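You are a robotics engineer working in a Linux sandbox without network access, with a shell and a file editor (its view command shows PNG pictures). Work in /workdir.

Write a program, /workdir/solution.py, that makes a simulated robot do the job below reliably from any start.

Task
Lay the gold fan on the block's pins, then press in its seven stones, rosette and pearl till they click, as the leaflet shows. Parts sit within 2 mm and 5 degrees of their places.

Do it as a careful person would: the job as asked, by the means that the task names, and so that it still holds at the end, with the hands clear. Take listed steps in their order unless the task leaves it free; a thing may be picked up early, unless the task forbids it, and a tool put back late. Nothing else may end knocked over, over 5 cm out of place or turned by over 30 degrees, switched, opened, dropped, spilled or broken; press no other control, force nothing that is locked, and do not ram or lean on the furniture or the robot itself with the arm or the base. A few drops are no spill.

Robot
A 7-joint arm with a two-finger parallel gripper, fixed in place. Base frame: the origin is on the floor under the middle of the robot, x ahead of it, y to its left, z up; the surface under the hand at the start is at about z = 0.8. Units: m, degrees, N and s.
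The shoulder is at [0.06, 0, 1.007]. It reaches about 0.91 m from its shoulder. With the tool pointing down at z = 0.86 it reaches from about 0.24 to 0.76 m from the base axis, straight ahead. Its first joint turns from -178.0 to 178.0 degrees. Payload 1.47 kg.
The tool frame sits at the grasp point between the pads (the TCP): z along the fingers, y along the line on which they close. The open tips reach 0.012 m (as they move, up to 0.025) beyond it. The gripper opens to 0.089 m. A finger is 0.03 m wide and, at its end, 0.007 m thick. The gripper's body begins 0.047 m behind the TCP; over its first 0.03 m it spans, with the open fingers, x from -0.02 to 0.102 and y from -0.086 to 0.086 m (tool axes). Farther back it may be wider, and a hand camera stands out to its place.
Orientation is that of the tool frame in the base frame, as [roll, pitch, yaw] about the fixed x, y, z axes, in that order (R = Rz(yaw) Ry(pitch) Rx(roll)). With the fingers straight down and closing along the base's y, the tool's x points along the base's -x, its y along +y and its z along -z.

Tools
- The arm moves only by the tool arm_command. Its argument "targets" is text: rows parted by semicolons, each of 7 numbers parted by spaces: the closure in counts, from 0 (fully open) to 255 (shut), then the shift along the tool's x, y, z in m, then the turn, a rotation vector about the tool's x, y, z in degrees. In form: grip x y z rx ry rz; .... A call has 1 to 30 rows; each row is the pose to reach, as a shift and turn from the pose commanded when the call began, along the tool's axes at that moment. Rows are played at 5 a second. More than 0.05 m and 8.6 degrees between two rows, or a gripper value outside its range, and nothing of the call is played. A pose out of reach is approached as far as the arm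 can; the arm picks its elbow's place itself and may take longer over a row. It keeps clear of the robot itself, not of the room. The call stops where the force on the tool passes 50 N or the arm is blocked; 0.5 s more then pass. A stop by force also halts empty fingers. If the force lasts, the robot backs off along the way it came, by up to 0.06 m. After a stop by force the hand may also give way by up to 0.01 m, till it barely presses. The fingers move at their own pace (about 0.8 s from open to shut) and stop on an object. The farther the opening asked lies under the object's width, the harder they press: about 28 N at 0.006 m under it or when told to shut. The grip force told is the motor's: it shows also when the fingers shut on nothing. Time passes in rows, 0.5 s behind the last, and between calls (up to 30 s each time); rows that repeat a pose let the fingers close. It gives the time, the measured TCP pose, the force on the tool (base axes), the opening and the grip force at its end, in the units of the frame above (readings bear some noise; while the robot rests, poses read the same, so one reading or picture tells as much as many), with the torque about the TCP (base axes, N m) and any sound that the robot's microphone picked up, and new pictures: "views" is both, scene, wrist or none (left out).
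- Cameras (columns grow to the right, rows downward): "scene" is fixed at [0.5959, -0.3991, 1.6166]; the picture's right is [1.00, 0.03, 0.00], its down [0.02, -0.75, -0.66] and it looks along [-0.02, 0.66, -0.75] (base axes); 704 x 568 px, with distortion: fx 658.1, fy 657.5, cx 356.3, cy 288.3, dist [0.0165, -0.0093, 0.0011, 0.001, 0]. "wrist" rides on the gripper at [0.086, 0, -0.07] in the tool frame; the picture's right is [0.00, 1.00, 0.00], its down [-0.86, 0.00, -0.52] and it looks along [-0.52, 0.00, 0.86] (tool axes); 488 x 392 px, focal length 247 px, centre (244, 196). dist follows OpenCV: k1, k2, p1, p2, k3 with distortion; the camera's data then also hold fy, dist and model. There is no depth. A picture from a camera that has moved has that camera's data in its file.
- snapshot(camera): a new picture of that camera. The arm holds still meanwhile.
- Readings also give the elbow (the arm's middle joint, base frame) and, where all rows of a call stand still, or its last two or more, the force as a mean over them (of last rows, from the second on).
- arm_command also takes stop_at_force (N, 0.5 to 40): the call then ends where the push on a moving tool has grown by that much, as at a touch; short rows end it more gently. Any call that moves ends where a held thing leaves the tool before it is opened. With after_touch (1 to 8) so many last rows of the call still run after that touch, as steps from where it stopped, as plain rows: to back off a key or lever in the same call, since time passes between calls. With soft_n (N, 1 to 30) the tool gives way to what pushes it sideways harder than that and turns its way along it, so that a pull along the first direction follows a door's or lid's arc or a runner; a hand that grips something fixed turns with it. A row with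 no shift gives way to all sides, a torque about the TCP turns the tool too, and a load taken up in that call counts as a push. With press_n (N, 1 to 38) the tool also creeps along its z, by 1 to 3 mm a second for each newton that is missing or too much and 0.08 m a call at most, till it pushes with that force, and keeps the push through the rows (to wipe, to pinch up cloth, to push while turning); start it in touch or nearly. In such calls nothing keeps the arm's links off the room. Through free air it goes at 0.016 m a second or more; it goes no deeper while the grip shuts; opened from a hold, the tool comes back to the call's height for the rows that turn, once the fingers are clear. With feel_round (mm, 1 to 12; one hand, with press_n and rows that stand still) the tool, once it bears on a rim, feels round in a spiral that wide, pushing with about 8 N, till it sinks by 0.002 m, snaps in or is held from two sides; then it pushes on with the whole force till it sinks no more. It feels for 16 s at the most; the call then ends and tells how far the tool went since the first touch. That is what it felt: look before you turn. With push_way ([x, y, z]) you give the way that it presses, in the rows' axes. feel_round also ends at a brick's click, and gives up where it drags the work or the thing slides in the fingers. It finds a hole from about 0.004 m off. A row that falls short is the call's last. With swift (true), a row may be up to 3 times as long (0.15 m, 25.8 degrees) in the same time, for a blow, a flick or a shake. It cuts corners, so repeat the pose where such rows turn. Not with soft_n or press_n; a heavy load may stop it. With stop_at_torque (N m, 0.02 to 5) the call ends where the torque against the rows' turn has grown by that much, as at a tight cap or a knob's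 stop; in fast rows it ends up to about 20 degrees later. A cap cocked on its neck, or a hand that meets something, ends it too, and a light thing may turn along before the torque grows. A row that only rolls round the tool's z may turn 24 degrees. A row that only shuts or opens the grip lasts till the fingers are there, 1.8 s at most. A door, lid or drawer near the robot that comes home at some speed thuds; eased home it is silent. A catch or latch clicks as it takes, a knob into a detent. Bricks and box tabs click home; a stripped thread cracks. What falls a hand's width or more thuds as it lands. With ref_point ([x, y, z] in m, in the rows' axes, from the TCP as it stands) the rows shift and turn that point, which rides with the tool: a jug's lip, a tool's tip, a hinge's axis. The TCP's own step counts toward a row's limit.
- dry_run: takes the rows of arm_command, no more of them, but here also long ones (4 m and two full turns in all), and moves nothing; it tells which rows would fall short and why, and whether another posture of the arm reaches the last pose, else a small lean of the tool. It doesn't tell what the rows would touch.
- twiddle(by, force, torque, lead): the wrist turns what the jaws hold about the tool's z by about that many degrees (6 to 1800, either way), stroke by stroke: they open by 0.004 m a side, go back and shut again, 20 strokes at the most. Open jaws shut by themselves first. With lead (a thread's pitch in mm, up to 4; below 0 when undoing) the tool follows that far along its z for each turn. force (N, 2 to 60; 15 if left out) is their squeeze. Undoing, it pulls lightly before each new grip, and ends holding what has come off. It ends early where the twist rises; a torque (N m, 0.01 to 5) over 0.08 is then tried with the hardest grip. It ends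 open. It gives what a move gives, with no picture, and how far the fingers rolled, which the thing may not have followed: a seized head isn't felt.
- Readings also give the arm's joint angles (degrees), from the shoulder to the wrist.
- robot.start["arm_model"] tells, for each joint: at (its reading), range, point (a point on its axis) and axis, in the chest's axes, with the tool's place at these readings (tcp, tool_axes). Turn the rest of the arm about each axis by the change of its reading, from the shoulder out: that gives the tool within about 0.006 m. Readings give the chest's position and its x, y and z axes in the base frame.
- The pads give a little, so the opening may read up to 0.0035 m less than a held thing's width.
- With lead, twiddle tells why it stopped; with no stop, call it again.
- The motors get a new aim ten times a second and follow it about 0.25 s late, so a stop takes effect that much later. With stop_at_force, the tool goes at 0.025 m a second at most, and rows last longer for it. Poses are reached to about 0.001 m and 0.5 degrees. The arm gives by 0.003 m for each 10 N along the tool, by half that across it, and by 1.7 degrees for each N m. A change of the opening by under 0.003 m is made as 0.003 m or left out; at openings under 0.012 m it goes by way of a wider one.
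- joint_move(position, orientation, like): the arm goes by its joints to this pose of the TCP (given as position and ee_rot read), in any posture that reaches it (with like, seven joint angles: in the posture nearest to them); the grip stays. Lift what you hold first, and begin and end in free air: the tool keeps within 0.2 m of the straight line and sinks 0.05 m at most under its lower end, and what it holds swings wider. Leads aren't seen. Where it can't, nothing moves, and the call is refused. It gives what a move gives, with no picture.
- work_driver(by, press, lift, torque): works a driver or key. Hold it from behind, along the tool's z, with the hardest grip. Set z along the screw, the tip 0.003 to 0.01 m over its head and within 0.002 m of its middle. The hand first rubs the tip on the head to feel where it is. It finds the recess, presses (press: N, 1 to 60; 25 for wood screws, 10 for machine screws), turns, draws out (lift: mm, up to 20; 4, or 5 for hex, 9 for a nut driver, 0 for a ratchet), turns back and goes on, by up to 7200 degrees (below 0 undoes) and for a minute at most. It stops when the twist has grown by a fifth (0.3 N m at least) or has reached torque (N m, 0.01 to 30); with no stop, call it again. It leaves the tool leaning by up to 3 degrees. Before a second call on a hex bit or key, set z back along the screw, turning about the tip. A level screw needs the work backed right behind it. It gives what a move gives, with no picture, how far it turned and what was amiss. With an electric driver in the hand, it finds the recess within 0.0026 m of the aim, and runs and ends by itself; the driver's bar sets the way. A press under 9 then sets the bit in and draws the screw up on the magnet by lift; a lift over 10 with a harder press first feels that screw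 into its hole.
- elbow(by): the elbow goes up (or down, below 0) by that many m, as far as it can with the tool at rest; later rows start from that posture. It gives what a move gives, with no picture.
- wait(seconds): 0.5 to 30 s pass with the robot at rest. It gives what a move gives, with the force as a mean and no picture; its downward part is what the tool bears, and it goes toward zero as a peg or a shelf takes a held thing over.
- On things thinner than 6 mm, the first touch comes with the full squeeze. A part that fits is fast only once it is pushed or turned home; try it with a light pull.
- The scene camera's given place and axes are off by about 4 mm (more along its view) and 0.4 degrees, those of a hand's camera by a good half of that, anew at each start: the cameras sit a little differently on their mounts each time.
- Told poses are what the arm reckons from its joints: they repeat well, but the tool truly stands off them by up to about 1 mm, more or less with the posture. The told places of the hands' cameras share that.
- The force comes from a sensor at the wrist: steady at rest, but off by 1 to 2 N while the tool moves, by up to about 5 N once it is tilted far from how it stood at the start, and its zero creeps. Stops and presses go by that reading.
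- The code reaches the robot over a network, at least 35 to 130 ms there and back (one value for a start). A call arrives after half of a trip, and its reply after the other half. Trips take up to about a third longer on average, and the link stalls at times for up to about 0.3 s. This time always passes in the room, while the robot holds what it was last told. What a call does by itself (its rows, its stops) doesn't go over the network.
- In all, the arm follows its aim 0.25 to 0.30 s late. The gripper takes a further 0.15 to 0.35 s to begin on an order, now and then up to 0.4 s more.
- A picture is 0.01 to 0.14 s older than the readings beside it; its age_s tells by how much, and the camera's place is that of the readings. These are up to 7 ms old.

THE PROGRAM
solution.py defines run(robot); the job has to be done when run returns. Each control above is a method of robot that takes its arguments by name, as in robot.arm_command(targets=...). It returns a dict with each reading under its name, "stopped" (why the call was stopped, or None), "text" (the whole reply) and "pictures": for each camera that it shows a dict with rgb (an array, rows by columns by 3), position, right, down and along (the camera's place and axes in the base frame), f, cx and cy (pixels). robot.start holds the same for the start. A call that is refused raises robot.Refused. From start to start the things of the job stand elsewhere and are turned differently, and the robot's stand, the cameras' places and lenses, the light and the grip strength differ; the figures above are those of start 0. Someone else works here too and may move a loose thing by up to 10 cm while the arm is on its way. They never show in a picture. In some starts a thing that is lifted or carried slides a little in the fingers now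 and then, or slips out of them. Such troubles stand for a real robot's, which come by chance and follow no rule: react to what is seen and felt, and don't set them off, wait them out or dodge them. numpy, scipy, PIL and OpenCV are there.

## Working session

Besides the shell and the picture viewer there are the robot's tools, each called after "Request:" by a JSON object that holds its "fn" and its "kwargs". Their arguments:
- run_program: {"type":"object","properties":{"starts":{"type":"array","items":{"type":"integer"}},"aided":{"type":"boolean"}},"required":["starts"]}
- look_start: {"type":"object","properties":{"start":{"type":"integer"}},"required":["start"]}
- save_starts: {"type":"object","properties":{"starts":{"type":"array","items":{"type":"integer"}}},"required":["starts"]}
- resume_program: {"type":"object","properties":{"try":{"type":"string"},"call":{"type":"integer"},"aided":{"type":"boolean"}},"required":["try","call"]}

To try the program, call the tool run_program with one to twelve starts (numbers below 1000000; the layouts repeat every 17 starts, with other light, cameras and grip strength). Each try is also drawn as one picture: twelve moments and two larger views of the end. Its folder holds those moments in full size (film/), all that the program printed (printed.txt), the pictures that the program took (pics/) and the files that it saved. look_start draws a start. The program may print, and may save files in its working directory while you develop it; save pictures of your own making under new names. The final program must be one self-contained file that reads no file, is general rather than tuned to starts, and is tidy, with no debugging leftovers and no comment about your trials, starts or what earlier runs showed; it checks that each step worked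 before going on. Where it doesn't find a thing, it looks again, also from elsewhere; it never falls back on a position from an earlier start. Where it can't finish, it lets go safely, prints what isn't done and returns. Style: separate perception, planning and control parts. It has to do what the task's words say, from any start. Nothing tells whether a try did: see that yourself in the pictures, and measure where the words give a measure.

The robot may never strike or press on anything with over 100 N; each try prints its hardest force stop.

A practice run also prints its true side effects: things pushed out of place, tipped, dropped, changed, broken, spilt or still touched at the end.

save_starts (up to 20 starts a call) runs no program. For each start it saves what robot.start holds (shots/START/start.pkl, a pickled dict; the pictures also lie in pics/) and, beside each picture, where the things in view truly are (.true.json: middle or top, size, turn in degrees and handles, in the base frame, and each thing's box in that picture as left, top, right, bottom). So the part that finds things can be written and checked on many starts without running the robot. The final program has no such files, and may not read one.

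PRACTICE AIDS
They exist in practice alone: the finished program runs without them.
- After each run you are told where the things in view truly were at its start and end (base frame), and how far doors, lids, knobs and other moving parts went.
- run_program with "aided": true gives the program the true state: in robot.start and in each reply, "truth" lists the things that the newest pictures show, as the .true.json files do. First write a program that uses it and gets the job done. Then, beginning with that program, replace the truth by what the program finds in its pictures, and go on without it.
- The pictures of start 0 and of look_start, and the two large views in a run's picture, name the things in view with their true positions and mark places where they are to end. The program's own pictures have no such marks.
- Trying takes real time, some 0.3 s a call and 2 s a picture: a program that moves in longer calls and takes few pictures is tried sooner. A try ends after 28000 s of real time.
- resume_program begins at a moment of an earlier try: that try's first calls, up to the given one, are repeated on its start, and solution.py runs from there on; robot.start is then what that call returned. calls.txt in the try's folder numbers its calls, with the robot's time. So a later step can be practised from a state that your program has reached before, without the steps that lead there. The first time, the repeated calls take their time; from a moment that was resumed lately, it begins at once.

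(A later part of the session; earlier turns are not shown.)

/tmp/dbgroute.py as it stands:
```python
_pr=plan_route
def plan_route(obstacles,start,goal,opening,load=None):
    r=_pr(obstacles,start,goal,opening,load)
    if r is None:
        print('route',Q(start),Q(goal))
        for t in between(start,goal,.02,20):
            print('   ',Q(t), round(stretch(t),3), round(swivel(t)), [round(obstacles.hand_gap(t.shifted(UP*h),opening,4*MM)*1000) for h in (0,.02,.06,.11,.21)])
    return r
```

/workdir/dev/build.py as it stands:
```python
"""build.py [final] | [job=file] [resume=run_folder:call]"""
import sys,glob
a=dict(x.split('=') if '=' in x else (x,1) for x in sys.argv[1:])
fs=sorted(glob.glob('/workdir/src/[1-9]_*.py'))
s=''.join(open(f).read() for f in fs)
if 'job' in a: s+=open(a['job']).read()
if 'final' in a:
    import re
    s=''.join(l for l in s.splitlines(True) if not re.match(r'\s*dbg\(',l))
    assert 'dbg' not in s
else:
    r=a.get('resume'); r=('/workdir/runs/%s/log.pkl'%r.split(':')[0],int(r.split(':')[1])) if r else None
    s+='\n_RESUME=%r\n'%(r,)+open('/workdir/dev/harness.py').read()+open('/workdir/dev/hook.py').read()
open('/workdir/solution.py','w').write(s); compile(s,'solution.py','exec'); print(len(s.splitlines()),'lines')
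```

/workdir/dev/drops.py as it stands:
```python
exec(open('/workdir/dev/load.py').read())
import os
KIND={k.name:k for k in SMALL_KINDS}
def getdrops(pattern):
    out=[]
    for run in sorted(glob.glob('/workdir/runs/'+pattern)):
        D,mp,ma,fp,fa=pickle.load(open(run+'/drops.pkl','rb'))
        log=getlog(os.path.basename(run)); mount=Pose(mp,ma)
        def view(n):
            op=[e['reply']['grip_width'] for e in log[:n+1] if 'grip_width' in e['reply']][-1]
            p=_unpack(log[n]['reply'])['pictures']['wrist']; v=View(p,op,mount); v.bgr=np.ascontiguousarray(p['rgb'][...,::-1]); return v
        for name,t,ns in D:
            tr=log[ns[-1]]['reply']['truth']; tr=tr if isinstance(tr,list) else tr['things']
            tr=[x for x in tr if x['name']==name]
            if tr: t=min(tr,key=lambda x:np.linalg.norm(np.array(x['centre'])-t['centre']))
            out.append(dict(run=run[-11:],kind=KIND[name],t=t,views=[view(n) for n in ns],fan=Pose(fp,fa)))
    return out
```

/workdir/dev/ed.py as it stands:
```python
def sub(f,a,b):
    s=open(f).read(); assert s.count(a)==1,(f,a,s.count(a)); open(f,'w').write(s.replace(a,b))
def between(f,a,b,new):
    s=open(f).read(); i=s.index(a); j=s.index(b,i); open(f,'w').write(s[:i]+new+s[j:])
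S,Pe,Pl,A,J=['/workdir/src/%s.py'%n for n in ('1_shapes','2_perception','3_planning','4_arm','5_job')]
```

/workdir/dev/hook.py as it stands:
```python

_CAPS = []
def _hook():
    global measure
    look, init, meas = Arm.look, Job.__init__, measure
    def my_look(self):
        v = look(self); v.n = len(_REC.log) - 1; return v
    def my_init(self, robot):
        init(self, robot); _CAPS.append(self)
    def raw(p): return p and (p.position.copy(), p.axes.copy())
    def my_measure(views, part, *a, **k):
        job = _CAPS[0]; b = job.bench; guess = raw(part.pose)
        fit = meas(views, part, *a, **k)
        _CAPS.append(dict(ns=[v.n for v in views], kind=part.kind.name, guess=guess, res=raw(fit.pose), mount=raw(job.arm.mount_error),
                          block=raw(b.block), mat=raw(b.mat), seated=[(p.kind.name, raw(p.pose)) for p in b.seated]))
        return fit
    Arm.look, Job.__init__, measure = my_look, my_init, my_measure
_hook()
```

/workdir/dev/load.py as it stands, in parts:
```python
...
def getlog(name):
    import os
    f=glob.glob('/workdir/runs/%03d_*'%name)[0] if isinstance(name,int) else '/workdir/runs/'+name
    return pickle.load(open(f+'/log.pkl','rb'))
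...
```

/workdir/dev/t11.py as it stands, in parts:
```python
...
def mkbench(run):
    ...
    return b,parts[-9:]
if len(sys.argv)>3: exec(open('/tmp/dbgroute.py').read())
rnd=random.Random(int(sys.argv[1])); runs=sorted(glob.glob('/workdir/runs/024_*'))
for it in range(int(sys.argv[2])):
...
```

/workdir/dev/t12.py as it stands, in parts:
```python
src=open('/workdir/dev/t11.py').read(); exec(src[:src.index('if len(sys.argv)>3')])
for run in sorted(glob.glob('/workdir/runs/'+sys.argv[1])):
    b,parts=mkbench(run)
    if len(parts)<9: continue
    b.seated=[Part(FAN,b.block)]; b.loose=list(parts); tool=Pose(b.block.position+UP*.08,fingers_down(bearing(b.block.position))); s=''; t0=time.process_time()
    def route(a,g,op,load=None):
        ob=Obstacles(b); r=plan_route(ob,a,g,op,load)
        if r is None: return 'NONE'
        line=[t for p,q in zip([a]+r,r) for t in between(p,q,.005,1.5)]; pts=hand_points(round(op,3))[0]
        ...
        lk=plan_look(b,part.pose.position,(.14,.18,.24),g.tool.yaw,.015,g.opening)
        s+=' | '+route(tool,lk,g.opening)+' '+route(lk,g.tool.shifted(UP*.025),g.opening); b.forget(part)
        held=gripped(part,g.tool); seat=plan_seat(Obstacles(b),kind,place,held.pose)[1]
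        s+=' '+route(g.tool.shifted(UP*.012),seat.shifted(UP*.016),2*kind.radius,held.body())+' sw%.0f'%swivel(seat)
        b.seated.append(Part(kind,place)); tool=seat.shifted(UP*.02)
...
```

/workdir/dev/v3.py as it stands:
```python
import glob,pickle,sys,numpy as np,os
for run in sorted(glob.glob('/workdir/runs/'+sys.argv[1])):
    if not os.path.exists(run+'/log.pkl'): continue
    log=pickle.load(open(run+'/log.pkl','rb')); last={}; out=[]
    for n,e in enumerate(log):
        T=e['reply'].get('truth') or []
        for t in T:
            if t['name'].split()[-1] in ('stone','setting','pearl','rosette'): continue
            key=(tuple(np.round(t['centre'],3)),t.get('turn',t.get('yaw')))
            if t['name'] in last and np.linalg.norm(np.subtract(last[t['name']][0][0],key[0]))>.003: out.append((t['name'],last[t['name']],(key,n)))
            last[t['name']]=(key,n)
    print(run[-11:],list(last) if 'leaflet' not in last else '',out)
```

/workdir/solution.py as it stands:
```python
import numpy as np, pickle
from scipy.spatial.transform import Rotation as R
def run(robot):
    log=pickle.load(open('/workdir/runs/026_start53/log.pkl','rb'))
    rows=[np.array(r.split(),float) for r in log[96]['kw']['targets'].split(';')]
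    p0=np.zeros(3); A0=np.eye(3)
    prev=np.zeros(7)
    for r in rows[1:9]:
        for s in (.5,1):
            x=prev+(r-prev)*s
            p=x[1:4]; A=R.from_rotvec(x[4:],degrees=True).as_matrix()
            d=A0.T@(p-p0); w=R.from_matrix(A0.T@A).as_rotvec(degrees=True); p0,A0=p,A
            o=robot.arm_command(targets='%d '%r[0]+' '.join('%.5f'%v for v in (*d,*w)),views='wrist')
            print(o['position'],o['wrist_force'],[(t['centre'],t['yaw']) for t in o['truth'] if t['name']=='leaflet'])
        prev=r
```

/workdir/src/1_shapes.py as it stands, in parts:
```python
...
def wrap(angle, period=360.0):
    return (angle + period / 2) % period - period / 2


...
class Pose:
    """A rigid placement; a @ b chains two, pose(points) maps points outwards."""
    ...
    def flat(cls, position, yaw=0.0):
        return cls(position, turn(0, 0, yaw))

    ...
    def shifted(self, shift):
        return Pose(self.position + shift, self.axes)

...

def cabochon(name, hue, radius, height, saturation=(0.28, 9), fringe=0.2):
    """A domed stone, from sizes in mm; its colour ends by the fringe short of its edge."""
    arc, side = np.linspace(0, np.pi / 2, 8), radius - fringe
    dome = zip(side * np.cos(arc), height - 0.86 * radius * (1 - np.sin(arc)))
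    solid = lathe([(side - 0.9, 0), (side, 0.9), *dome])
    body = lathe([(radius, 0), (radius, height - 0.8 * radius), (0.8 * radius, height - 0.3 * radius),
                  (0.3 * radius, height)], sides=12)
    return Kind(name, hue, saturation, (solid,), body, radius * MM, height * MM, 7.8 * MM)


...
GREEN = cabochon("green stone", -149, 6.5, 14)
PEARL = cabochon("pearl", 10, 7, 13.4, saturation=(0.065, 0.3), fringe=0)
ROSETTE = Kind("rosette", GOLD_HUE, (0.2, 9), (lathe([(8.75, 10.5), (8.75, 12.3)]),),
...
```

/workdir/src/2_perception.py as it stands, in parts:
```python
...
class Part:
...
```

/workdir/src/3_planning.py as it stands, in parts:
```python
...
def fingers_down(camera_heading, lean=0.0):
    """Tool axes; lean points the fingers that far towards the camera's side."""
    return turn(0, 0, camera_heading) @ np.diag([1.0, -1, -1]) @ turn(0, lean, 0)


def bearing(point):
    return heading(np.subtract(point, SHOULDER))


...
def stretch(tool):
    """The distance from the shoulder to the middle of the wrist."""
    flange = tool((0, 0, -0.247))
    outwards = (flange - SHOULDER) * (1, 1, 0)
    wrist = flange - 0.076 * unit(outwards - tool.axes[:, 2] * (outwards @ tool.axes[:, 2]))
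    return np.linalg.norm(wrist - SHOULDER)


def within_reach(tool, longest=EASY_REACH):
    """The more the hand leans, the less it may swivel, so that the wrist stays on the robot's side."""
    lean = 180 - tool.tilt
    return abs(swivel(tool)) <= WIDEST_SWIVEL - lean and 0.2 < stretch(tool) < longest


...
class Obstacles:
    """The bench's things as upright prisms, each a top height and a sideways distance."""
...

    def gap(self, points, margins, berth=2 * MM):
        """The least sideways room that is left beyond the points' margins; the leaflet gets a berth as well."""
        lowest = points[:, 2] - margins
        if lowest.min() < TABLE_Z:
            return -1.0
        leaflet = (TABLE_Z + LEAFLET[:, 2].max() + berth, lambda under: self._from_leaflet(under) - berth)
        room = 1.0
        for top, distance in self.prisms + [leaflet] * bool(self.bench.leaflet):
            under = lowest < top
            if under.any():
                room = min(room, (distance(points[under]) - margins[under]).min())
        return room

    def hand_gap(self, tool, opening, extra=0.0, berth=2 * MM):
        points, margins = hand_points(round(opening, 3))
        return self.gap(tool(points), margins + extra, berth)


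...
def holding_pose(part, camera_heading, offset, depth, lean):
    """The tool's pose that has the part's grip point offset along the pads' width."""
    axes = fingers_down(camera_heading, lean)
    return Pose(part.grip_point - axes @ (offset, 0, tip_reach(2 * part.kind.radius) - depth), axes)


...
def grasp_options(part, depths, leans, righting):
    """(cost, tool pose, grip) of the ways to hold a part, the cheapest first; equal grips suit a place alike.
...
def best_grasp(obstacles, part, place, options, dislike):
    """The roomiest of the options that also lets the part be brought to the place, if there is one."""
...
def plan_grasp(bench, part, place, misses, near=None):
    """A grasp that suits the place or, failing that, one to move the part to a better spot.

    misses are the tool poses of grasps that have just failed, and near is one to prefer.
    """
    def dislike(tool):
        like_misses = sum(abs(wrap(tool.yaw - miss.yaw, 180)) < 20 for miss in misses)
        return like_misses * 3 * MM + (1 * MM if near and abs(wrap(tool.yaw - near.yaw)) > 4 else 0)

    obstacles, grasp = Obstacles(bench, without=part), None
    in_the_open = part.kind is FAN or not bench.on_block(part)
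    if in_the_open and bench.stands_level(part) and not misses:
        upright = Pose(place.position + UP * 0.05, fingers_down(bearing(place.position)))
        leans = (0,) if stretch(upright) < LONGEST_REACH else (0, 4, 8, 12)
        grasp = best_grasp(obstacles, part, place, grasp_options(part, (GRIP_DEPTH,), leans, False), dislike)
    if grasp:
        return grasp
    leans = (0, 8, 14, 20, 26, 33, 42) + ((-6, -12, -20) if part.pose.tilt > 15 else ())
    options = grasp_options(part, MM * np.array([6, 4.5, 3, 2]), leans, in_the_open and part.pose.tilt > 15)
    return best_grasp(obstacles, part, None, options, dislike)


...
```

```bash
cd /workdir; cat > dev/t13.py <<'E'
src=open('/workdir/dev/t11.py').read(); exec(src[:src.index('if len(sys.argv)>3')])
for run in ['024_start36','026_start47','026_start49','024_start37','024_start35']:
  b,parts=mkbench('/workdir/runs/'+run)
  for i in (1,3,5):
    kind,spot=SETTINGS[i]; b.seated=[Part(FAN,b.block)]+[Part(k,b.block@Pose(s)) for k,s in SETTINGS[:i]]; b.loose=[]
    ob=Obstacles(b); place=b.block@Pose(spot); part=Part(kind,place); s=''
    for lean in (0,8,16):
      s+=' |l%d'%lean
      for off in (-10,-5,0,5,10):
        best=(-99,0)
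        for h in range(0,360,3):
            tool=holding_pose(part,h,off*MM,GRIP_DEPTH,lean)
            if within_reach(tool.shifted(UP*.02),LONGEST_REACH-.003):
                best=max(best,(min(ob.hand_gap(tool,2*kind.radius+sp) for sp in (0,RELEASE_SPARE))*1000,wrap(h-b.frame.yaw)))
        s+=' %.1f@%.0f'%best
    print(run[-2:],kind.name[:3],s,flush=True)
E
OMP_NUM_THREADS=1 python3 dev/t13.py
```

```text
36 pur  |l0 0.9@-15 2.7@-15 0.3@168 3.9@168 5.8@171 |l8 7.6@-18 4.3@-12 -2.4@-12 -4.7@-12 -4.2@141 |l16 4.4@-6 -0.3@-3 -8.2@141 -15.7@180 -16.5@180
36 blu  |l0 -4.3@138 -1.6@-3 -3.9@126 -1.6@177 -1.1@-171 |l8 3.5@-3 0.3@-9 -4.5@126 -3.6@120 -4.1@123 |l16 6.0@-12 -0.7@-18 -8.2@135 -15.6@-171 -15.2@156
36 gre  |l0 -2.3@120 -2.7@-36 -1.4@129 0.7@96 -0.9@102 |l8 -1.1@-15 -1.3@-21 -0.2@123 2.4@108 -1.7@111 |l16 2.8@-21 -1.8@120 -6.2@117 -5.4@132 -5.3@114
47 pur  |l0 -0.4@-15 1.6@-18 0.2@168 3.9@168 4.4@171 |l8 -0.1@-9 -1.9@168 -5.7@165 -5.8@138 -6.0@138 |l16 -5.4@168 -8.0@171 -8.2@138 -16.2@177 -17.0@177
47 blu  |l0 -5.3@135 -2.9@-3 -4.4@123 -1.9@-180 -3.3@-174 |l8 2.1@-3 0.3@-9 -4.8@120 -3.8@123 -5.2@114 |l16 5.8@-9 -2.0@-9 -8.2@132 -15.6@150 -16.1@150
47 gre  |l0 -3.1@123 -4.0@126 -2.2@132 0.2@90 -2.1@99 |l8 -3.7@-18 -1.9@-21 -2.7@120 1.8@102 -1.7@108 |l16 -1.5@-6 -3.1@123 -6.2@114 -5.4@132 -5.3@114
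49 pur  |l0 -2.0@168 -1.5@-6 0.2@168 2.0@177 1.2@180 |l8 3.4@-9 4.3@-12 -2.4@-12 -4.8@-12 -5.0@-12 |l16 9.1@-12 -0.3@-12 -8.2@138 -17.1@-177 -19.0@-174
49 blu  |l0 -6.2@147 -6.4@132 -6.4@126 -4.8@-171 -1.8@90 |l8 -1.9@6 -1.4@-0 -7.0@132 -5.7@120 -6.0@123 |l16 3.9@-0 -1.4@-12 -8.2@138 -15.6@150 -16.1@150
49 gre  |l0 -3.5@-30 -2.5@-27 -2.9@138 1.4@99 1.0@108 |l8 -3.0@-18 -3.1@-21 -1.0@114 3.0@114 -1.7@111 |l16 -0.4@-12 -1.8@120 -6.2@117 -5.4@132 -5.3@114
37 pur  |l0 3.5@-12 3.2@-15 0.3@168 3.9@168 7.1@174 |l8 8.1@-15 4.3@-12 -2.4@-12 -3.8@141 -3.7@144 |l16 9.1@-12 -0.3@-9 -8.2@174 -14.1@-177 -15.7@-180
37 blu  |l0 -3.1@141 -1.3@-3 -1.9@147 0.3@120 0.8@-174 |l8 4.1@-3 0.8@-12 -3.6@129 -2.7@120 -3.0@120 |l16 6.3@-12 -0.3@-21 -8.2@147 -14.3@156 -15.0@159
37 gre  |l0 -2.0@120 -2.2@-39 0.0@117 1.4@99 0.5@105 |l8 0.7@-15 -1.3@-21 -0.2@123 3.0@111 -1.7@108 |l16 2.8@-21 -1.8@120 -6.2@117 -5.4@159 -5.3@114
35 pur  |l0 7.1@-18 3.9@-12 0.3@168 3.9@168 8.2@168 |l8 8.6@-12 4.3@-12 -2.4@-12 -3.7@144 -4.1@144 |l16 9.1@-12 -0.3@-3 -8.2@177 -14.1@-177 -15.0@-177
35 blu  |l0 3.1@-3 1.6@-36 0.5@144 2.0@132 4.8@117 |l8 5.3@-12 2.1@-21 -2.1@-36 -2.7@120 -3.0@120 |l16 7.5@-21 0.1@-24 -8.2@153 -9.7@-174 -13.5@-171
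35 gre  |l0 -0.8@-15 -0.8@-45 0.8@120 3.1@114 0.9@111 |l8 0.7@-15 -1.3@-21 0.6@120 2.9@111 -1.7@111 |l16 5.0@-30 -1.8@120 -6.2@117 -5.4@165 -4.7@159
```

```bash
cd /workdir; cat > /tmp/e.py <<'E'
exec(open('/workdir/dev/ed.py').read())
sub(Pl,'''        upright = Pose(place.position + UP * 0.05, fingers_down(bearing(place.position)))
        leans = (0,) if stretch(upright) < LONGEST_REACH else (0, 4, 8, 12)
        grasp = best_grasp(obstacles, part, place, grasp_options(part, (GRIP_DEPTH,), leans, False), dislike)
''','''        options = grasp_options(part, (GRIP_DEPTH,), (0, 4, 8, 12), False)
        grasp = best_grasp(obstacles, part, place, options, dislike)
''')
sub(Pl,"def gap(self, points, margins, berth=2 * MM):","def gap(self, points, margins, berth=1 * MM):")
sub(Pl,"extra=0.0, berth=2 * MM):","extra=0.0, berth=1 * MM):")
E
python3 /tmp/e.py; sed -i "s/+' sw%.0f'%swivel(seat)/+' o%.0fl%.0f'%(held.grip_point[0]*1000,180-seat.tilt)/; s/s+=' | '+route(tool,lk,g.opening)+' '+route(lk,g.tool.shifted(UP\*.025),g.opening);/s+=' | '+route(tool,lk,g.opening)+('NONE' if route(lk,g.tool.shifted(UP*.025),g.opening)=='NONE' else '');/" dev/t12.py
cat >> dev/t12.py <<'E'
E
python3 - <<'E'
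s=open('/workdir/dev/t12.py').read()
s=s.replace("    if len(parts)<9: continue\n","""    if len(parts)<9:
        T=[t for t in getlog(os.path.basename(run))[0]['reply']['truth']]; parts=[]
        for k,_ in SETTINGS:
            t=next(t for t in T if t['name']==k.name); T.remove(t); parts.append(Part(k,Pose.flat((*t['centre'][:2],t['foot_top_z'][0]),t['yaw'])))
""")
open('/workdir/dev/t12.py','w').write(s)
E
(OMP_NUM_THREADS=1 python3 dev/t12.py '024_start*' > /tmp/o1 & OMP_NUM_THREADS=1 python3 dev/t12.py '026_*' > /tmp/o2; wait); cat /tmp/o1 /tmp/o2
```

```text
start35  | 24/24 0/39 o0l0 | 0/34 6/27 o5l0 | 0/30 0/22 o5l0 | 0/22 6/14 o8l0 | 0/14 0/45 o5l0 | 0/45 6/15 o5l0 | 0/15 0/39 o5l0 | 45/25 0/27 o0l0 | 0/38 0/25 o0l0 16s
start36  | 45/26 0/25 o0l0 | 32/22 27/20 o5l0 | 24/20 0/46 o-5l0 | 45/22 27/15 o-8l12 | 9/14 0/25 o-5l0 | 0/54 0/20 o5l8 | 45/18 0/26 o5l0 | 0/54 0/40 o0l0 | 0/38 0/32 o0l0 26s
start37  | 45/27 6/28 o0l0 | 9/19 14/20 o5l0 | 45/18 0/31 o-5l0 | 0/44 0/15 o-8l12 | 45/15 0/27 o5l0 | 0/36 14/12 o5l0 | 9/14 0/30 o5l0 | 0/24 1/25 o0l0 | 0/40 0/34 o0l0 22s
start38  | 0/50 0/31 o0l0 | 45/25 6/24 o5l0 | 0/31 0/23 o5l0 | 0/23 0/15 o5l0 | 0/13 0/74 o-5l0 INDIRECT | 0/53 14/26 o5l0 | 0/26 22/20 o5l0 | 18/20 0/17 o-0l4 22s
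start39  | 6/26 0/39 o0l0 | 0/42 0/25 o5l0 | 0/29 0/25 o10l0 | 0/23 0/13 o8l0 | 0/14 0/33 o5l0 | 24/26 0/15 o5l0 | 0/15 0/32 o5l0 | 18/27 0/25 o0l0 | 45/29 0/26 o0l0 13s
start40  | 32/28 0/25 o0l0 | 24/19 0/30 o5l0 | 32/21 0/21 o5l0 | 45/19 6/14 o8l0 | 0/13 0/27 o-5l0 | 0/63 0/15 o5l0 | 0/14 0/22 o5l0 | 0/37 0/37 o0l0 | 45/31 0/27 o0l0 16s
start41  | 0/55 0/39 o0l0 | 0/26 0/22 o-5l0 | 0/24 0/21 o5l0 | 32/21 6/14 o8l0 | 0/14 0/45 o5l0 | 0/36 0/15 o5l0 | 0/15 0/31 o5l0 | 0/30 0/27 o0l0 | 24/27 0/23 o0l0 15s
start42  | 0/24 0/32 o0l0 | 0/35 27/16 o12l0 | 45/18 0/21 o5l0 | 0/21 14/14 o8l0 | 0/13 6/21 o-8l0 | 0/38 6/15 o5l0 | 0/14 0/27 o5l0 | 24/26 9/25 o0l0 | 0/44 0/34 o0l0 17s
start43  | 0/52 0/32 o0l0 | 45/20 0/26 o5l0 | 0/30 0/22 o5l0 | 45/19 0/14 o5l0 | 0/13 0/78 o-5l0 | 0/56 0/15 o8l0 | 0/17 0/28 o5l0 | 45/25 1/26 o0l0 | 0/28 0/19 o-5l0 17s
start44  | 0/35 14/22 o0l0 | 0/31 0/29 o5l0 | 0/28 0/21 o5l0 | 45/19 0/17 o-5l4 | 45/14 14/22 o-5l0 | 0/46 0/14 o5l0 | 0/16 0/27 o5l0 | 0/38 0/30 o0l0 | 3/26 0/26 o0l0 14s
start45  | 6/24 0/27 o0l0 | 3/26 0/29 o5l0 | 0/29 0/21 o5l0 | 0/21 0/13 o8l0 | 0/13 0/54 o-5l0 | 0/58 0/15 o5l0 | 0/14 0/27 o5l0 | 6/25 22/20 o5l0 | 6/18 13/29 o0l0 14s
start46  | 32/27 14/24 o0l0 | 0/41 6/26 o5l0 | 0/26 6/18 o5l0 | 0/18 0/13 o10l0 | 24/10 0/41 o5l0 | 0/41 27/12 o5l0 | 13/12 0/27 o5l0 | 0/32 9/27 o0l0 | 3/27 13/21 o0l0 19s
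start47  | 0/41 0/27 o0l4 | 0/30 42/19 o5l0 | 32/18 0/47 o-8l0 | 0/37 42/16 o-10l12 | 24/16 0/28 o5l0 | 0/34 0/18 o5l8 | 0/15 0/33 o5l0 | 32/28 0/21 o5l0 INDIRECT 32s
start48  | 0/30 0/41 o0l0 | 0/45 0/28 o5l0 | 45/21 0/21 o5l0 | 0/21 0/17 o-5l4 | 45/14 0/44 o5l0 | 45/27 0/15 o5l0 | 0/16 0/70 o5l0 INDIRECT | 18/27 0/24 o0l0 18s
start49  | 6/27 0/22 o0l0 | 0/28 62/16 o8l0 | 45/16 0/24 o-5l0 | 0/33 42/14 o-8l12 | 32/14 0/28 o-5l0 | 9/22 0/14 o5l8 | 0/14 0/27 o5l0 | 0/29 22/27 o8l0 | 0/28 0/24 o0l0 29s
start50  | 0/44 6/27 o0l0 | 0/32 0/29 o5l0 | 32/20 0/21 o5l0 INDIRECT | 45/19 0/40 o-5l0 | 0/33 0/16 o0l0 | 0/15 0/23 o5l0 | 0/25 9/28 o0l0 | 0/25 0/26 o0l0 11s
start51  | 0/39 0/21 o0l0 INDIRECT | 45/22 0/21 o5l0 | 0/21 0/22 o-0l4 | 45/18 0/26 o5l0 | 0/28 0/15 o5l0 | 0/13 0/32 o5l0 | 0/40 1/26 o0l0 | 32/28 0/26 o0l0 14s
start52  | 0/55 0/37 o0l0 | 24/21 0/29 o5l0 | 0/28 0/21 o5l0 | 0/21 0/17 o-5l4 | 0/14 0/45 o5l0 | 0/45 0/15 o5l0 | 0/16 0/40 o5l0 | 45/26 0/26 o0l0 | 0/39 0/26 o0l0 15s
start53  | 45/26 0/25 o0l0 | 0/31 27/19 o5l0 | 45/16 0/51 o-5l0 | 32/23 42/14 o-8l12 | 9/14 0/25 o-5l0 | 0/36 0/20 o5l8 | 0/17 0/25 o5l0 | 0/54 0/40 o0l0 | 0/38 0/31 o0l0 25s
start54  | 32/25 6/24 o0l0 | 18/20 27/20 o5l0 | 45/18 6/28 o-5l0 | 45/21 27/15 o-8l12 | 24/15 0/27 o5l0 | 0/25 14/12 o5l0 | 9/13 0/70 o5l0 | 0/24 1/25 o0l0 | 0/40 0/33 o0l0 20s
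```

```bash
cd /workdir; python3 dev/build.py
```

```text
1863 lines
```

Request:
{"fn": "run_program", "kwargs": {"starts": [47,49,53,54], "aided": true}}

```text
start 47: the program ran to its end; ended at 573 s after 292 calls; force stops 0; side effects: none; picture: runs/028_start47/film.png
truly, at the start (base frame, m): fan setting middle [0.341, 0.481, 0.807], turned 173.0 degrees; green stone middle [0.519, 0.316, 0.81], turned -95.0 degrees; blue stone middle [0.408, 0.302, 0.807], turned 157.0 degrees; purple stone middle [0.553, 0.286, 0.811], turned -14.0 degrees; red stone middle [0.698, 0.139, 0.808], turned -112.0 degrees; purple stone middle [0.632, 0.139, 0.808], turned 156.0 degrees; blue stone middle [0.657, 0.223, 0.807], turned 49.0 degrees; green stone middle [0.452, 0.367, 0.81], turned -113.0 degrees; rosette middle [0.522, 0.209, 0.806], turned -122.0 degrees; pearl middle [0.404, 0.36, 0.808], turned 176.0 degrees
truly, at the end (base frame, m): fan setting middle [0.438, 0.565, 0.827], turned -45.0 degrees; green stone middle [0.397, 0.595, 0.83], turned -106.0 degrees; blue stone middle [0.472, 0.546, 0.83], turned 63.0 degrees; purple stone middle [0.469, 0.567, 0.831], turned 78.0 degrees; red stone middle [0.457, 0.585, 0.831], turned -1.0 degrees; purple stone middle [0.439, 0.597, 0.831], turned -64.0 degrees; blue stone middle [0.418, 0.6, 0.83], turned 45.0 degrees; green stone middle [0.467, 0.525, 0.83], turned -101.0 degrees; rosette middle [0.421, 0.548, 0.834], turned -14.0 degrees; pearl middle [0.421, 0.548, 0.844], turned -152.0 degrees; leaflet middle [0.709, 0.407, 0.933], turned -46.0 degrees
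truly, parts that move: left low cupboard door turns from 0 (shut) to 108 (open) degrees: 0 at the start, 0 to 0 on the way, 0 at the end; right low cupboard door turns from 0 (shut) to 108 (open) degrees: 0 at the start, 0 to 0 on the way, 0 at the end
Trouble: the purple stone is not where it was.
Trouble: the arm stopped in row 2: the held thing left the tool.
Trouble: the arm stopped in row 2: the held thing left the tool.
Done: the fan lies on its pins and all nine parts are pressed home.

start 49: the program ran to its end; ended at 466 s after 215 calls; force stops 0; side effects: none; picture: runs/028_start49/film.png
truly, at the start (base frame, m): fan setting middle [0.282, 0.428, 0.807], turned 126.0 degrees; green stone middle [0.59, 0.097, 0.807], turned 119.0 degrees; blue stone middle [0.365, 0.218, 0.807], turned 75.0 degrees; purple stone middle [0.638, 0.124, 0.808], turned -73.0 degrees; red stone middle [0.42, 0.324, 0.811], turned 58.0 degrees; purple stone middle [0.621, 0.179, 0.808], turned 2.0 degrees; blue stone middle [0.421, 0.174, 0.807], turned -34.0 degrees; green stone middle [0.509, 0.277, 0.81], turned -133.0 degrees; rosette middle [0.352, 0.338, 0.806], turned 57.0 degrees; pearl middle [0.469, 0.268, 0.81], turned 172.0 degrees
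truly, at the end (base frame, m): fan setting middle [0.367, 0.494, 0.827], turned -45.0 degrees; green stone middle [0.326, 0.523, 0.83], turned 127.0 degrees; blue stone middle [0.401, 0.474, 0.83], turned -5.0 degrees; purple stone middle [0.368, 0.525, 0.831], turned 79.0 degrees; red stone middle [0.386, 0.514, 0.831], turned 175.0 degrees; purple stone middle [0.398, 0.495, 0.831], turned -1.0 degrees; blue stone middle [0.347, 0.529, 0.83], turned -67.0 degrees; green stone middle [0.396, 0.453, 0.83], turned -64.0 degrees; rosette middle [0.35, 0.477, 0.834], turned 74.0 degrees; pearl middle [0.35, 0.477, 0.844], turned -76.0 degrees; leaflet middle [0.639, 0.351, 0.933], turned -46.0 degrees; clamp nut middle [0.099, 0.785, 0.877], turned -45.0 degrees; pouring funnel middle [0.032, 0.742, 0.893], turned -45.0 degrees
truly, parts that move: left low cupboard door turns from 0 (shut) to 108 (open) degrees: 0 at the start, 0 to 0 on the way, 0 at the end; right low cupboard door turns from 0 (shut) to 108 (open) degrees: 0 at the start, 0 to 0 on the way, 0 at the end
Done: the fan lies on its pins and all nine parts are pressed home.

start 53: the program ran to its end; ended at 454 s after 229 calls; force stops 0; side effects: none; picture: runs/028_start53/film.png
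truly, at the start (base frame, m): fan setting middle [0.327, 0.51, 0.807], turned 89.0 degrees; green stone middle [0.535, 0.321, 0.81], turned -71.0 degrees; blue stone middle [0.555, 0.352, 0.81], turned 131.0 degrees; purple stone middle [0.683, 0.1, 0.808], turned -78.0 degrees; red stone middle [0.742, 0.094, 0.808], turned 73.0 degrees; purple stone middle [0.539, 0.181, 0.808], turned 141.0 degrees; blue stone middle [0.714, 0.135, 0.807], turned -43.0 degrees; green stone middle [0.444, 0.418, 0.807], turned 149.0 degrees; rosette middle [0.39, 0.369, 0.806], turned 140.0 degrees; pearl middle [0.509, 0.249, 0.807], turned 124.0 degrees
truly, at the end (base frame, m): fan setting middle [0.473, 0.529, 0.827], turned -45.0 degrees; green stone middle [0.432, 0.559, 0.83], turned -85.0 degrees; blue stone middle [0.508, 0.51, 0.83], turned 76.0 degrees; purple stone middle [0.474, 0.561, 0.831], turned 57.0 degrees; red stone middle [0.492, 0.549, 0.831], turned -175.0 degrees; purple stone middle [0.504, 0.531, 0.831], turned -114.0 degrees; blue stone middle [0.453, 0.564, 0.83], turned -47.0 degrees; green stone middle [0.502, 0.489, 0.83], turned 166.0 degrees; rosette middle [0.456, 0.512, 0.834], turned -107.0 degrees; pearl middle [0.456, 0.512, 0.844], turned -142.0 degrees; leaflet middle [0.746, 0.37, 0.933], turned -47.0 degrees
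truly, parts that move: left low cupboard door turns from 0 (shut) to 108 (open) degrees: 0 at the start, 0 to 0 on the way, 0 at the end; right low cupboard door turns from 0 (shut) to 108 (open) degrees: 0 at the start, 0 to 0 on the way, 0 at the end
Trouble: the arm stopped in row 7: the held thing left the tool.
Done: the fan lies on its pins and all nine parts are pressed home.

start 54: the program ran to its end; ended at 490 s after 239 calls; force stops 0; side effects: none; picture: runs/028_start54/film.png
truly, at the start (base frame, m): fan setting middle [0.347, 0.493, 0.807], turned 100.0 degrees; green stone middle [0.45, 0.301, 0.807], turned -149.0 degrees; blue stone middle [0.779, 0.104, 0.807], turned 2.0 degrees; purple stone middle [0.577, 0.268, 0.811], turned 162.0 degrees; red stone middle [0.669, 0.219, 0.811], turned 32.0 degrees; purple stone middle [0.515, 0.367, 0.808], turned 5.0 degrees; blue stone middle [0.485, 0.393, 0.807], turned 127.0 degrees; green stone middle [0.404, 0.397, 0.807], turned -50.0 degrees; rosette middle [0.561, 0.321, 0.809], turned -84.0 degrees; pearl middle [0.542, 0.193, 0.807], turned 116.0 degrees
truly, at the end (base frame, m): fan setting middle [0.508, 0.495, 0.827], turned -45.0 degrees; green stone middle [0.468, 0.524, 0.83], turned -166.0 degrees; blue stone middle [0.488, 0.53, 0.83], turned 155.0 degrees; purple stone middle [0.51, 0.526, 0.831], turned -80.0 degrees; red stone middle [0.528, 0.515, 0.831], turned 149.0 degrees; purple stone middle [0.54, 0.497, 0.831], turned 39.0 degrees; blue stone middle [0.543, 0.475, 0.83], turned 146.0 degrees; green stone middle [0.538, 0.454, 0.83], turned -26.0 degrees; rosette middle [0.491, 0.478, 0.834], turned 18.0 degrees; pearl middle [0.491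, 0.478, 0.844], turned -151.0 degrees; leaflet middle [0.787, 0.339, 0.933], turned -46.0 degrees; clamp nut middle [0.241, 0.785, 0.877], turned -45.0 degrees; pouring funnel middle [0.173, 0.742, 0.893], turned -45.0 degrees
truly, parts that move: left low cupboard door turns from 0 (shut) to 108 (open) degrees: 0 at the start, 0 to 0 on the way, 0 at the end; right low cupboard door turns from 0 (shut) to 108 (open) degrees: 0 at the start, 0 to 0 on the way, 0 at the end
Trouble: the fingers closed to 0 mm instead of on the blue stone.
Trouble: the blue stone is not where it was.
Done: the fan lies on its pins and all nine parts are pressed home.
```

```bash
cd /workdir; python3 dev/v3.py '028*'; for s in 47 53 54; do echo == $s; grep -B4 -A7 trouble runs/028_start$s/dbg.txt | cut -c1-150; done; grep -h -A4 "grasp.* 1[67][0-9]\.[0-9 ]*\] .*True" runs/028*/dbg.txt | cut -c1-140
```

```text
028_start47  []
028_start49  []
028_start53  []
028_start54  []
== 47
[68] held [ 5.24 -0.   30.13] -> [ 5.17  0.03 29.84] 0.16 0.6 21
[68] fan [ 0.39  0.51 -0.12] 0.38 0.97 176
[70] high -0.14 [-0.3, -0.1, 1.0]
[71] pressed [ 0.56 -0.31 -0.21] 1 [-0.3, -0.3, 0.7] stopped in row 14: the force o
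[77] trouble the purple stone is not where it was
[82] purple stone 1 [690.08  93.82 800.     0.     0.  ] 0.99 75 level 800.0
[84] purple stone 2 [690.11  93.8  800.     0.     0.  ] 0.99 137 level 800.0
[84] grasp [698.07  94.64 830.1    6.   180.  ] 29.0 True [-8.  -0.  22.3]
[94] held [-7.04 -0.   31.1 ] -> [-7.04 -0.05 30.83] 0.16 0.57 21
[94] fan [ 0.36 -0.17  0.02] 0.55 0.92 76
[96] high -0.13 [0.0, -0.3, 0.9]
[97] pressed [ 1.18  0.59 -0.04] 1 [-0.7, -1.7, 1.8] stopped in row 14: the force o
--
[213] joints [17.8, 33.4, 32.0, 97.8, -17.7, 66.6, 11.9]
[218] pearl 1 [435.81 367.47 803.     0.     0.  ] 0.84 53 level 803.0
[220] pearl 2 [435.85 367.42 803.     0.     0.  ] 0.72 86 level 803.0
[220] grasp [435.85 367.42 833.09  42.   180.  ] 26.0 True [ 0.    0.   22.29]
[225] trouble the arm stopped in row 2: the held thing left the tool
[232] pearl 1 [437.12 367.45 803.     0.     0.  ] 0.94 60 level 803.0
[234] pearl 2 [437.11 367.56 803.     0.     0.  ] 0.76 91 level 803.0
[234] grasp [437.11 367.56 830.09  66.   180.  ] 26.0 False [ 0.    0.   19.29]
[239] spot [435.51 367.04 830.59  42.1  180.  ] -2.25 0.07 0.38
[242] joints [13.4, 24.1, 33.3, 113.8, -17.8, 47.0, 14.4]
[247] pearl 1 [434.84 367.2  803.     0.     0.  ] 0.84 53 level 803.0
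[249] pearl 2 [434.86 367.21 803.     0.     0.  ] 0.75 89 level 803.0
[249] grasp [434.86 367.21 833.09  42.   180.  ] 26.0 True [ 0.    0.   22.29]
[254] trouble the arm stopped in row 2: the held thing left the tool
[261] pearl 1 [437.01 366.29 803.     0.     0.  ] 0.89 57 level 803.0
[263] pearl 2 [437.03 366.36 803.     0.     0.  ] 0.77 93 level 803.0
[263] grasp [437.03 366.36 830.09  66.   180.  ] 26.0 False [ 0.    0.   19.29]
[268] spot [435.34 366.9  830.57  41.9  180.  ] -2.45 0.04 0.24
[271] joints [12.6, 24.2, 34.0, 114.0, -18.3, 46.9, 15.0]
[276] pearl 1 [435.52 366.85 803.     0.     0.  ] 0.89 56 level 803.0
[278] pearl 2 [435.53 366.89 803.     0.     0.  ] 0.83 99 level 803.0
== 53
[168] pressed [ 0.06  0.56 -1.13] 1 [0.3, 1.1, -0.3] stopped in row 15: the force o
[173] rosette 1 [389.3  368.84 800.   -10.02   0.  ] 1.0 86 level 800.0
[175] rosette 2 [389.27 368.8  800.   -10.9    0.  ] 0.94 139 level 800.0
[175] grasp [389.27 368.8  826.72  49.1  180.  ] 44.0 True [ 0.    0.   21.72]
[181] trouble the arm stopped in row 7: the held thing left the tool
[188] rosette 1 [403.22 397.55 800.     3.41   0.  ] 1.0 86 level 800.0
[190] rosette 2 [403.22 397.54 800.    11.86   0.  ] 0.93 138 level 800.0
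[192] rosette 2 [403.25 397.57 800.    10.57   0.  ] 0.95 143 level 800.0
[192] grasp [403.25 397.57 826.72  40.57 180.  ] 44.0 True [ 0.    0.   21.72]
[200] held [-0.4  -0.   26.64] -> [-2.1  -0.1  25.83] 0.28 0.52 38
[200] fan [-0.95 -0.49  0.12] -0.05 0.83 116
[202] high -0.93 [-0.4, 0.0, 0.2]
== 54
[89] pressed [ 0.47 -0.31  0.45] 1 [0.9, 0.4, 0.8] stopped in row 15: the force o
[94] blue stone 1 [484.57 393.9  800.     0.     0.  ] 0.79 53 level 800.0
[96] blue stone 2 [484.72 393.92 800.     0.     0.  ] 0.72 92 level 800.0
[96] grasp [481.   390.57 830.1   42.   180.  ] 27.0 True [ 5.  -0.  22.3]
[99] trouble the fingers closed to 0 mm instead of on the blue stone
[104] trouble the blue stone is not where it was
[109] blue stone 1 [409.12 351.96 800.     0.     0.  ] 0.91 61 level 800.0
[111] blue stone 2 [409.16 352.07 800.     0.     0.  ] 0.67 86 level 800.0
[111] grasp [409.16 352.07 827.1   66.   180.  ] 27.0 False [ 0.   0.  19.3]
[116] spot [446.01 360.64 827.37  41.8  180.  ] -1.25 0.02 0.1
[119] joints [48.1, 21.3, -5.4, 113.7, 2.9, 45.2, -1.0]
[124] blue stone 1 [444.95 360.79 800.     0.     0.  ] 0.82 54 level 800.0
[126] blue stone 2 [445.17 360.8  800.     0.     0.  ] 0.73 93 level 800.0
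[104] grasp [408.48 304.33 831.27  42.   168.  ] 27.0 True [-8.  -0.  22.3]
[113] held [-9.82  0.   29.56] -> [-10.     0.03  29.33] 0.11 0.6 18
[113] fan [ 1.06  0.93 -0.04] 0.17 1.0 51
[115] high -0.68 [0.0, -0.3, 0.9]
[116] pressed [ 0.55  0.08 -0.97] 1 [0.9, 0.8, 1.0] stopped in row 14: the force o
--
[143] grasp [443.92 361.8  832.17  42.   172.  ] 25.0 True [ 5.    0.   22.28]
[151] held [ 3.02  0.   30.31] -> [ 2.98 -0.06 30.1 ] 0.18 0.85 22
[151] fan [ 0.84 -0.2   0.01] 0.19 0.93 173
[153] high -0.12 [-0.1, -0.5, 1.0]
[154] pressed [-0.35 -0.45 -1.23] 1 [0.2, 0.2, 0.7] stopped in row 14: the force o
--
[101] grasp [368.01 220.28 831.27  36.   168.  ] 27.0 True [-8.   0.  22.3]
[110] held [-10.06  -0.    30.6 ] -> [-10.06  -0.07  31.04] 0.25 0.68 21
[110] fan [-0.28 -0.04  0.1 ] -0.05 0.9 52
[112] high -0.75 [-0.4, -0.1, 0.0]
[113] pressed [-0.71 -0.33 -0.66] 1 [-0.2, -0.4, 0.0] stopped in row 11: the force o
--
[139] grasp [500.97 278.25 832.17   0.   172.  ] 25.0 True [ 5.    0.   22.28]
[148] held [ 3.61 -0.   30.76] -> [ 3.46 -0.16 30.66] 0.17 0.84 21
[148] fan [0.34 0.36 0.  ] -0.26 0.94 224
[150] high 0.12 [-0.3, 0.0, 0.6]
[151] pressed [-0.5  -0.46 -2.17] 1 [0.6, 0.6, 0.1] stopped in row 13: the force o
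--
[99] grasp [557.62 352.16 834.27   6.   168.  ] 27.0 True [-8.  -0.  22.3]
[108] held [-9.53  0.   29.68] -> [-9.53  0.02 29.6 ] 0.34 0.44 14
[108] fan [-0.7  -0.57  0.08] -0.11 0.97 57
[110] high 0.34 [-0.3, -0.2, 1.1]
[111] pressed [-1.29  0.76  0.04] 1 [-0.3, -0.9, 1.3] stopped in row 14: the force o
--
[138] grasp [438.49 411.28 829.17  48.   172.  ] 25.0 True [ 5.   -0.   22.28]
[146] held [ 4.47  0.   29.7 ] -> [ 4.47 -0.01 29.91] 0.25 0.69 20
[146] fan [-0.78 -0.08  0.07] -0.08 0.95 209
[148] high -0.11 [0.2, -0.4, 0.7]
[149] pressed [-0.56 -0.02 -1.09] 1 [0.1, 0.2, 0.9] stopped in row 15: the force o
--
[144] grasp [782.79 105.11 831.27   6.   168.  ] 27.0 True [-8.   0.  22.3]
[154] held [-10.01   0.    30.46] -> [-10.01  -0.11  30.85] 0.04 0.52 16
[154] fan [-0.9  -0.46  0.01] -0.04 0.96 66
[156] high -0.48 [-0.2, -0.5, 0.5]
[157] pressed [ 1.02  0.21 -0.45] 1 [0.5, -2.1, 0.5] stopped in row 14: the force o
```

```bash
cd /workdir; cat > dev/show.py <<'E'
import pickle,sys
log=pickle.load(open('/workdir/runs/%s/log.pkl'%sys.argv[1],'rb'))
for a in sys.argv[3:]:
  lo,hi=map(int,a.split('-'))
  for n in range(lo,hi+1):
    e=log[n]; r=e['reply']; T=[(t['centre'],t['tilt']) for t in r.get('truth') or [] if t['name'].startswith(sys.argv[2])]
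    print(n,e['name'][:4],len(e['kw'].get('targets','').split(';')),r.get('time'),r.get('position'),r.get('grip_width'),r.get('gripper_force'),r.get('wrist_force'),r.get('heard') or '',(r.get('stopped') or '')[:45],T)
  print()
E
python3 dev/show.py 028_start47 pearl 203-210 221-226 250-255 279-287; sed -n '/^\[20[0-9]\]/p' runs/028_start47/dbg.txt; grep -h -A1 "pearl 2" runs/024*/dbg.txt | grep grasp | cut -c1-100
```

```text
203 snap 1 None None None None None   [([0.404, 0.36, 0.808], 16)]
204 arm_ 7 434.6 [0.3984, 0.3562, 0.8539] 0.026 0.1 [-0.1, 0.2, 0.4]   [([0.404, 0.36, 0.808], 16)]
205 snap 1 None None None None None   [([0.404, 0.36, 0.808], 16)]
206 arm_ 5 438.6 [0.4026, 0.3601, 0.8453] 0.026 0.1 [0.0, 0.2, 0.1]   [([0.404, 0.36, 0.808], 16)]
207 arm_ 6 440.4 [0.4029, 0.3602, 0.8302] 0.026 0.1 [0.0, 0.0, 0.5]   [([0.404, 0.36, 0.808], 16)]
208 arm_ 2 441.8 [0.4029, 0.3604, 0.8313] 0.0136 28.1 [0.0, -0.1, 0.1]   [([0.404, 0.36, 0.809], 17)]
209 snap 1 None None None None None   [([0.404, 0.36, 0.809], 17)]
210 arm_ 2 442.9 [0.4024, 0.3599, 0.8426] 0.0136 27.8 [-0.2, 0.1, 0.5]   [([0.404, 0.36, 0.82], 17)]

221 arm_ 5 461.0 [0.4365, 0.3668, 0.8487] 0.0255 0.1 [-0.1, 0.0, 0.4]   [([0.438, 0.367, 0.81], 0)]
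222 arm_ 6 462.8 [0.4363, 0.3668, 0.833] 0.0255 0.0 [-0.1, -0.4, 0.3]   [([0.438, 0.367, 0.81], 0)]
223 arm_ 2 464.2 [0.4363, 0.3671, 0.8343] 0.0124 27.4 [-0.5, -0.8, 3.3]   [([0.438, 0.367, 0.81], 0)]
224 snap 1 None None None None None   [([0.438, 0.367, 0.81], 0)]
225 arm_ 2 465.1 [0.4353, 0.3671, 0.8449] 0.0 22.3 [-0.2, -0.1, 0.1]  stopped in row 2: the held thing left the too [([0.438, 0.367, 0.81], 0)]
226 arm_ 2 466.3 [0.4354, 0.3671, 0.845] 0.006 0.2 [-0.2, 0.0, 0.1]   [([0.438, 0.367, 0.81], 0)]

250 arm_ 5 506.2 [0.4352, 0.3669, 0.8485] 0.0255 0.0 [-0.3, 0.2, 0.5]   [([0.436, 0.367, 0.81], 0)]
251 arm_ 6 508.0 [0.4353, 0.3668, 0.8326] 0.0255 0.1 [-0.3, 0.0, 0.5]   [([0.436, 0.367, 0.81], 0)]
252 arm_ 2 509.6 [0.4352, 0.3669, 0.834] 0.0129 28.2 [-0.8, -0.6, 3.0]   [([0.437, 0.367, 0.81], 0)]
253 snap 1 None None None None None   [([0.437, 0.367, 0.81], 0)]
254 arm_ 2 510.5 [0.435, 0.3666, 0.8452] 0.0 22.8 [0.1, 0.1, 0.4]  stopped in row 2: the held thing left the too [([0.438, 0.366, 0.81], 0)]
255 arm_ 2 511.9 [0.4348, 0.3668, 0.8451] 0.006 0.1 [0.0, 0.1, 0.4]   [([0.438, 0.366, 0.81], 0)]

279 arm_ 5 551.1 [0.4361, 0.3662, 0.8478] 0.0255 0.0 [0.2, 0.0, 0.4]   [([0.437, 0.366, 0.81], 0)]
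280 arm_ 6 552.9 [0.4355, 0.3666, 0.8328] 0.0255 0.1 [-0.1, -0.1, 0.4]   [([0.437, 0.366, 0.81], 0)]
281 arm_ 2 554.5 [0.4355, 0.3666, 0.833] 0.0136 27.9 [0.0, 0.1, 0.8]   [([0.437, 0.367, 0.81], 2)]
282 snap 1 None None None None None   [([0.437, 0.367, 0.81], 2)]
283 arm_ 2 555.6 [0.4355, 0.3664, 0.8445] 0.0136 27.8 [-0.1, 0.0, 0.4]   [([0.437, 0.366, 0.821], 2)]
284 arm_ 21 560.5 [0.4199, 0.5478, 0.8836] 0.0136 27.2 [0.0, 0.1, 0.4]   [([0.42, 0.548, 0.861], 2)]
285 arm_ 5 562.2 [0.4195, 0.547, 0.8833] 0.0136 27.9 [-0.2, -0.2, 0.4]   [([0.42, 0.547, 0.86], 2)]
286 snap 1 None None None None None   [([0.42, 0.547, 0.86], 2)]
287 arm_ 5 564.0 [0.4197, 0.5485, 0.8735] 0.0136 28.4 [0.0, -0.2, 0.5]   [([0.42, 0.549, 0.851], 2)]

[203] pearl 1 [405.98 364.86 809.42  52.38 111.98] 0.75 51 level 803.0
[205] pearl 2 [403.89 362.05 802.4   -1.34  17.4 ] 0.92 114 level 800.0
[205] grasp [402.21 360.43 830.63  44.02 180.  ] 26.0 False [ 0.    0.   20.79]
[223] grasp [605.83 260.32 833.09  24.   180.  ] 26.0 True [ 0.    0.   22.29]
[194] grasp [508.56 249.21 830.09  30.   180.  ] 26.0 True [ 0.    0.   22.29]
[207] grasp [541.62 193.59 830.09  24.   180.  ] 26.0 True [ 0.    0.   22.29]
[204] grasp [715.53 221.9  830.09 -18.   180.  ] 26.0 True [ 8.    0.   22.29]
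[236] grasp [750.61 202.94 831.56 -18.   172.  ] 19.0 False [-5.    0.   23.29]
[250] grasp [710.99 188.84 833.09   0.   180.  ] 26.0 True [ 0.    0.   22.29]
[265] grasp [711.71 188.29 833.09   0.   180.  ] 26.0 True [ 0.    0.   22.29]
[213] grasp [669.21  73.81 830.09   6.   180.  ] 26.0 True [ 0.    0.   22.29]
[240] grasp [559.54 124.53 833.09   6.   180.  ] 26.0 True [ 0.    0.   22.29]
[200] grasp [452.69 151.24 830.09  24.   180.  ] 26.0 True [ 0.    0.   22.29]
[192] grasp [ 640.28  165.36  830.09 -108.    180.  ] 26.0 True [-5.   -0.   22.29]
[206] grasp [633.3  166.88 833.09  18.   180.  ] 26.0 True [ 0.    0.   22.29]
[194] grasp [506.92 273.97 833.09  30.   180.  ] 26.0 True [ 0.    0.   22.29]
[206] grasp [691.67  18.96 830.09 -12.   180.  ] 26.0 True [ 0.    0.   22.29]
```

```bash
cd /workdir; cat > /tmp/e.py <<'E'
exec(open('/workdir/dev/ed.py').read())
sub(S,'def cabochon(name, hue, radius, height, saturation=(0.28, 9), fringe=0.2):','def cabochon(name, hue, radius, height, saturation=(0.28, 9), fringe=0.2, grip_height=7.8):')
sub(S,'radius * MM, height * MM, 7.8 * MM)','radius * MM, height * MM, grip_height * MM)')
sub(S,'saturation=(0.065, 0.3), fringe=0)','saturation=(0.065, 0.3), fringe=0, grip_height=6.7)')
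sub(Pl,'''    obstacles, grasp = Obstacles(bench, without=part), None
''','''    obstacles, grasp = Obstacles(bench, without=part), None
    misses = [miss for miss in misses if np.linalg.norm((miss.position - part.grip_point)[:2]) < 0.03]
''')
E
python3 /tmp/e.py; python3 dev/build.py job=dev/job7.py
```

```text
1897 lines
```

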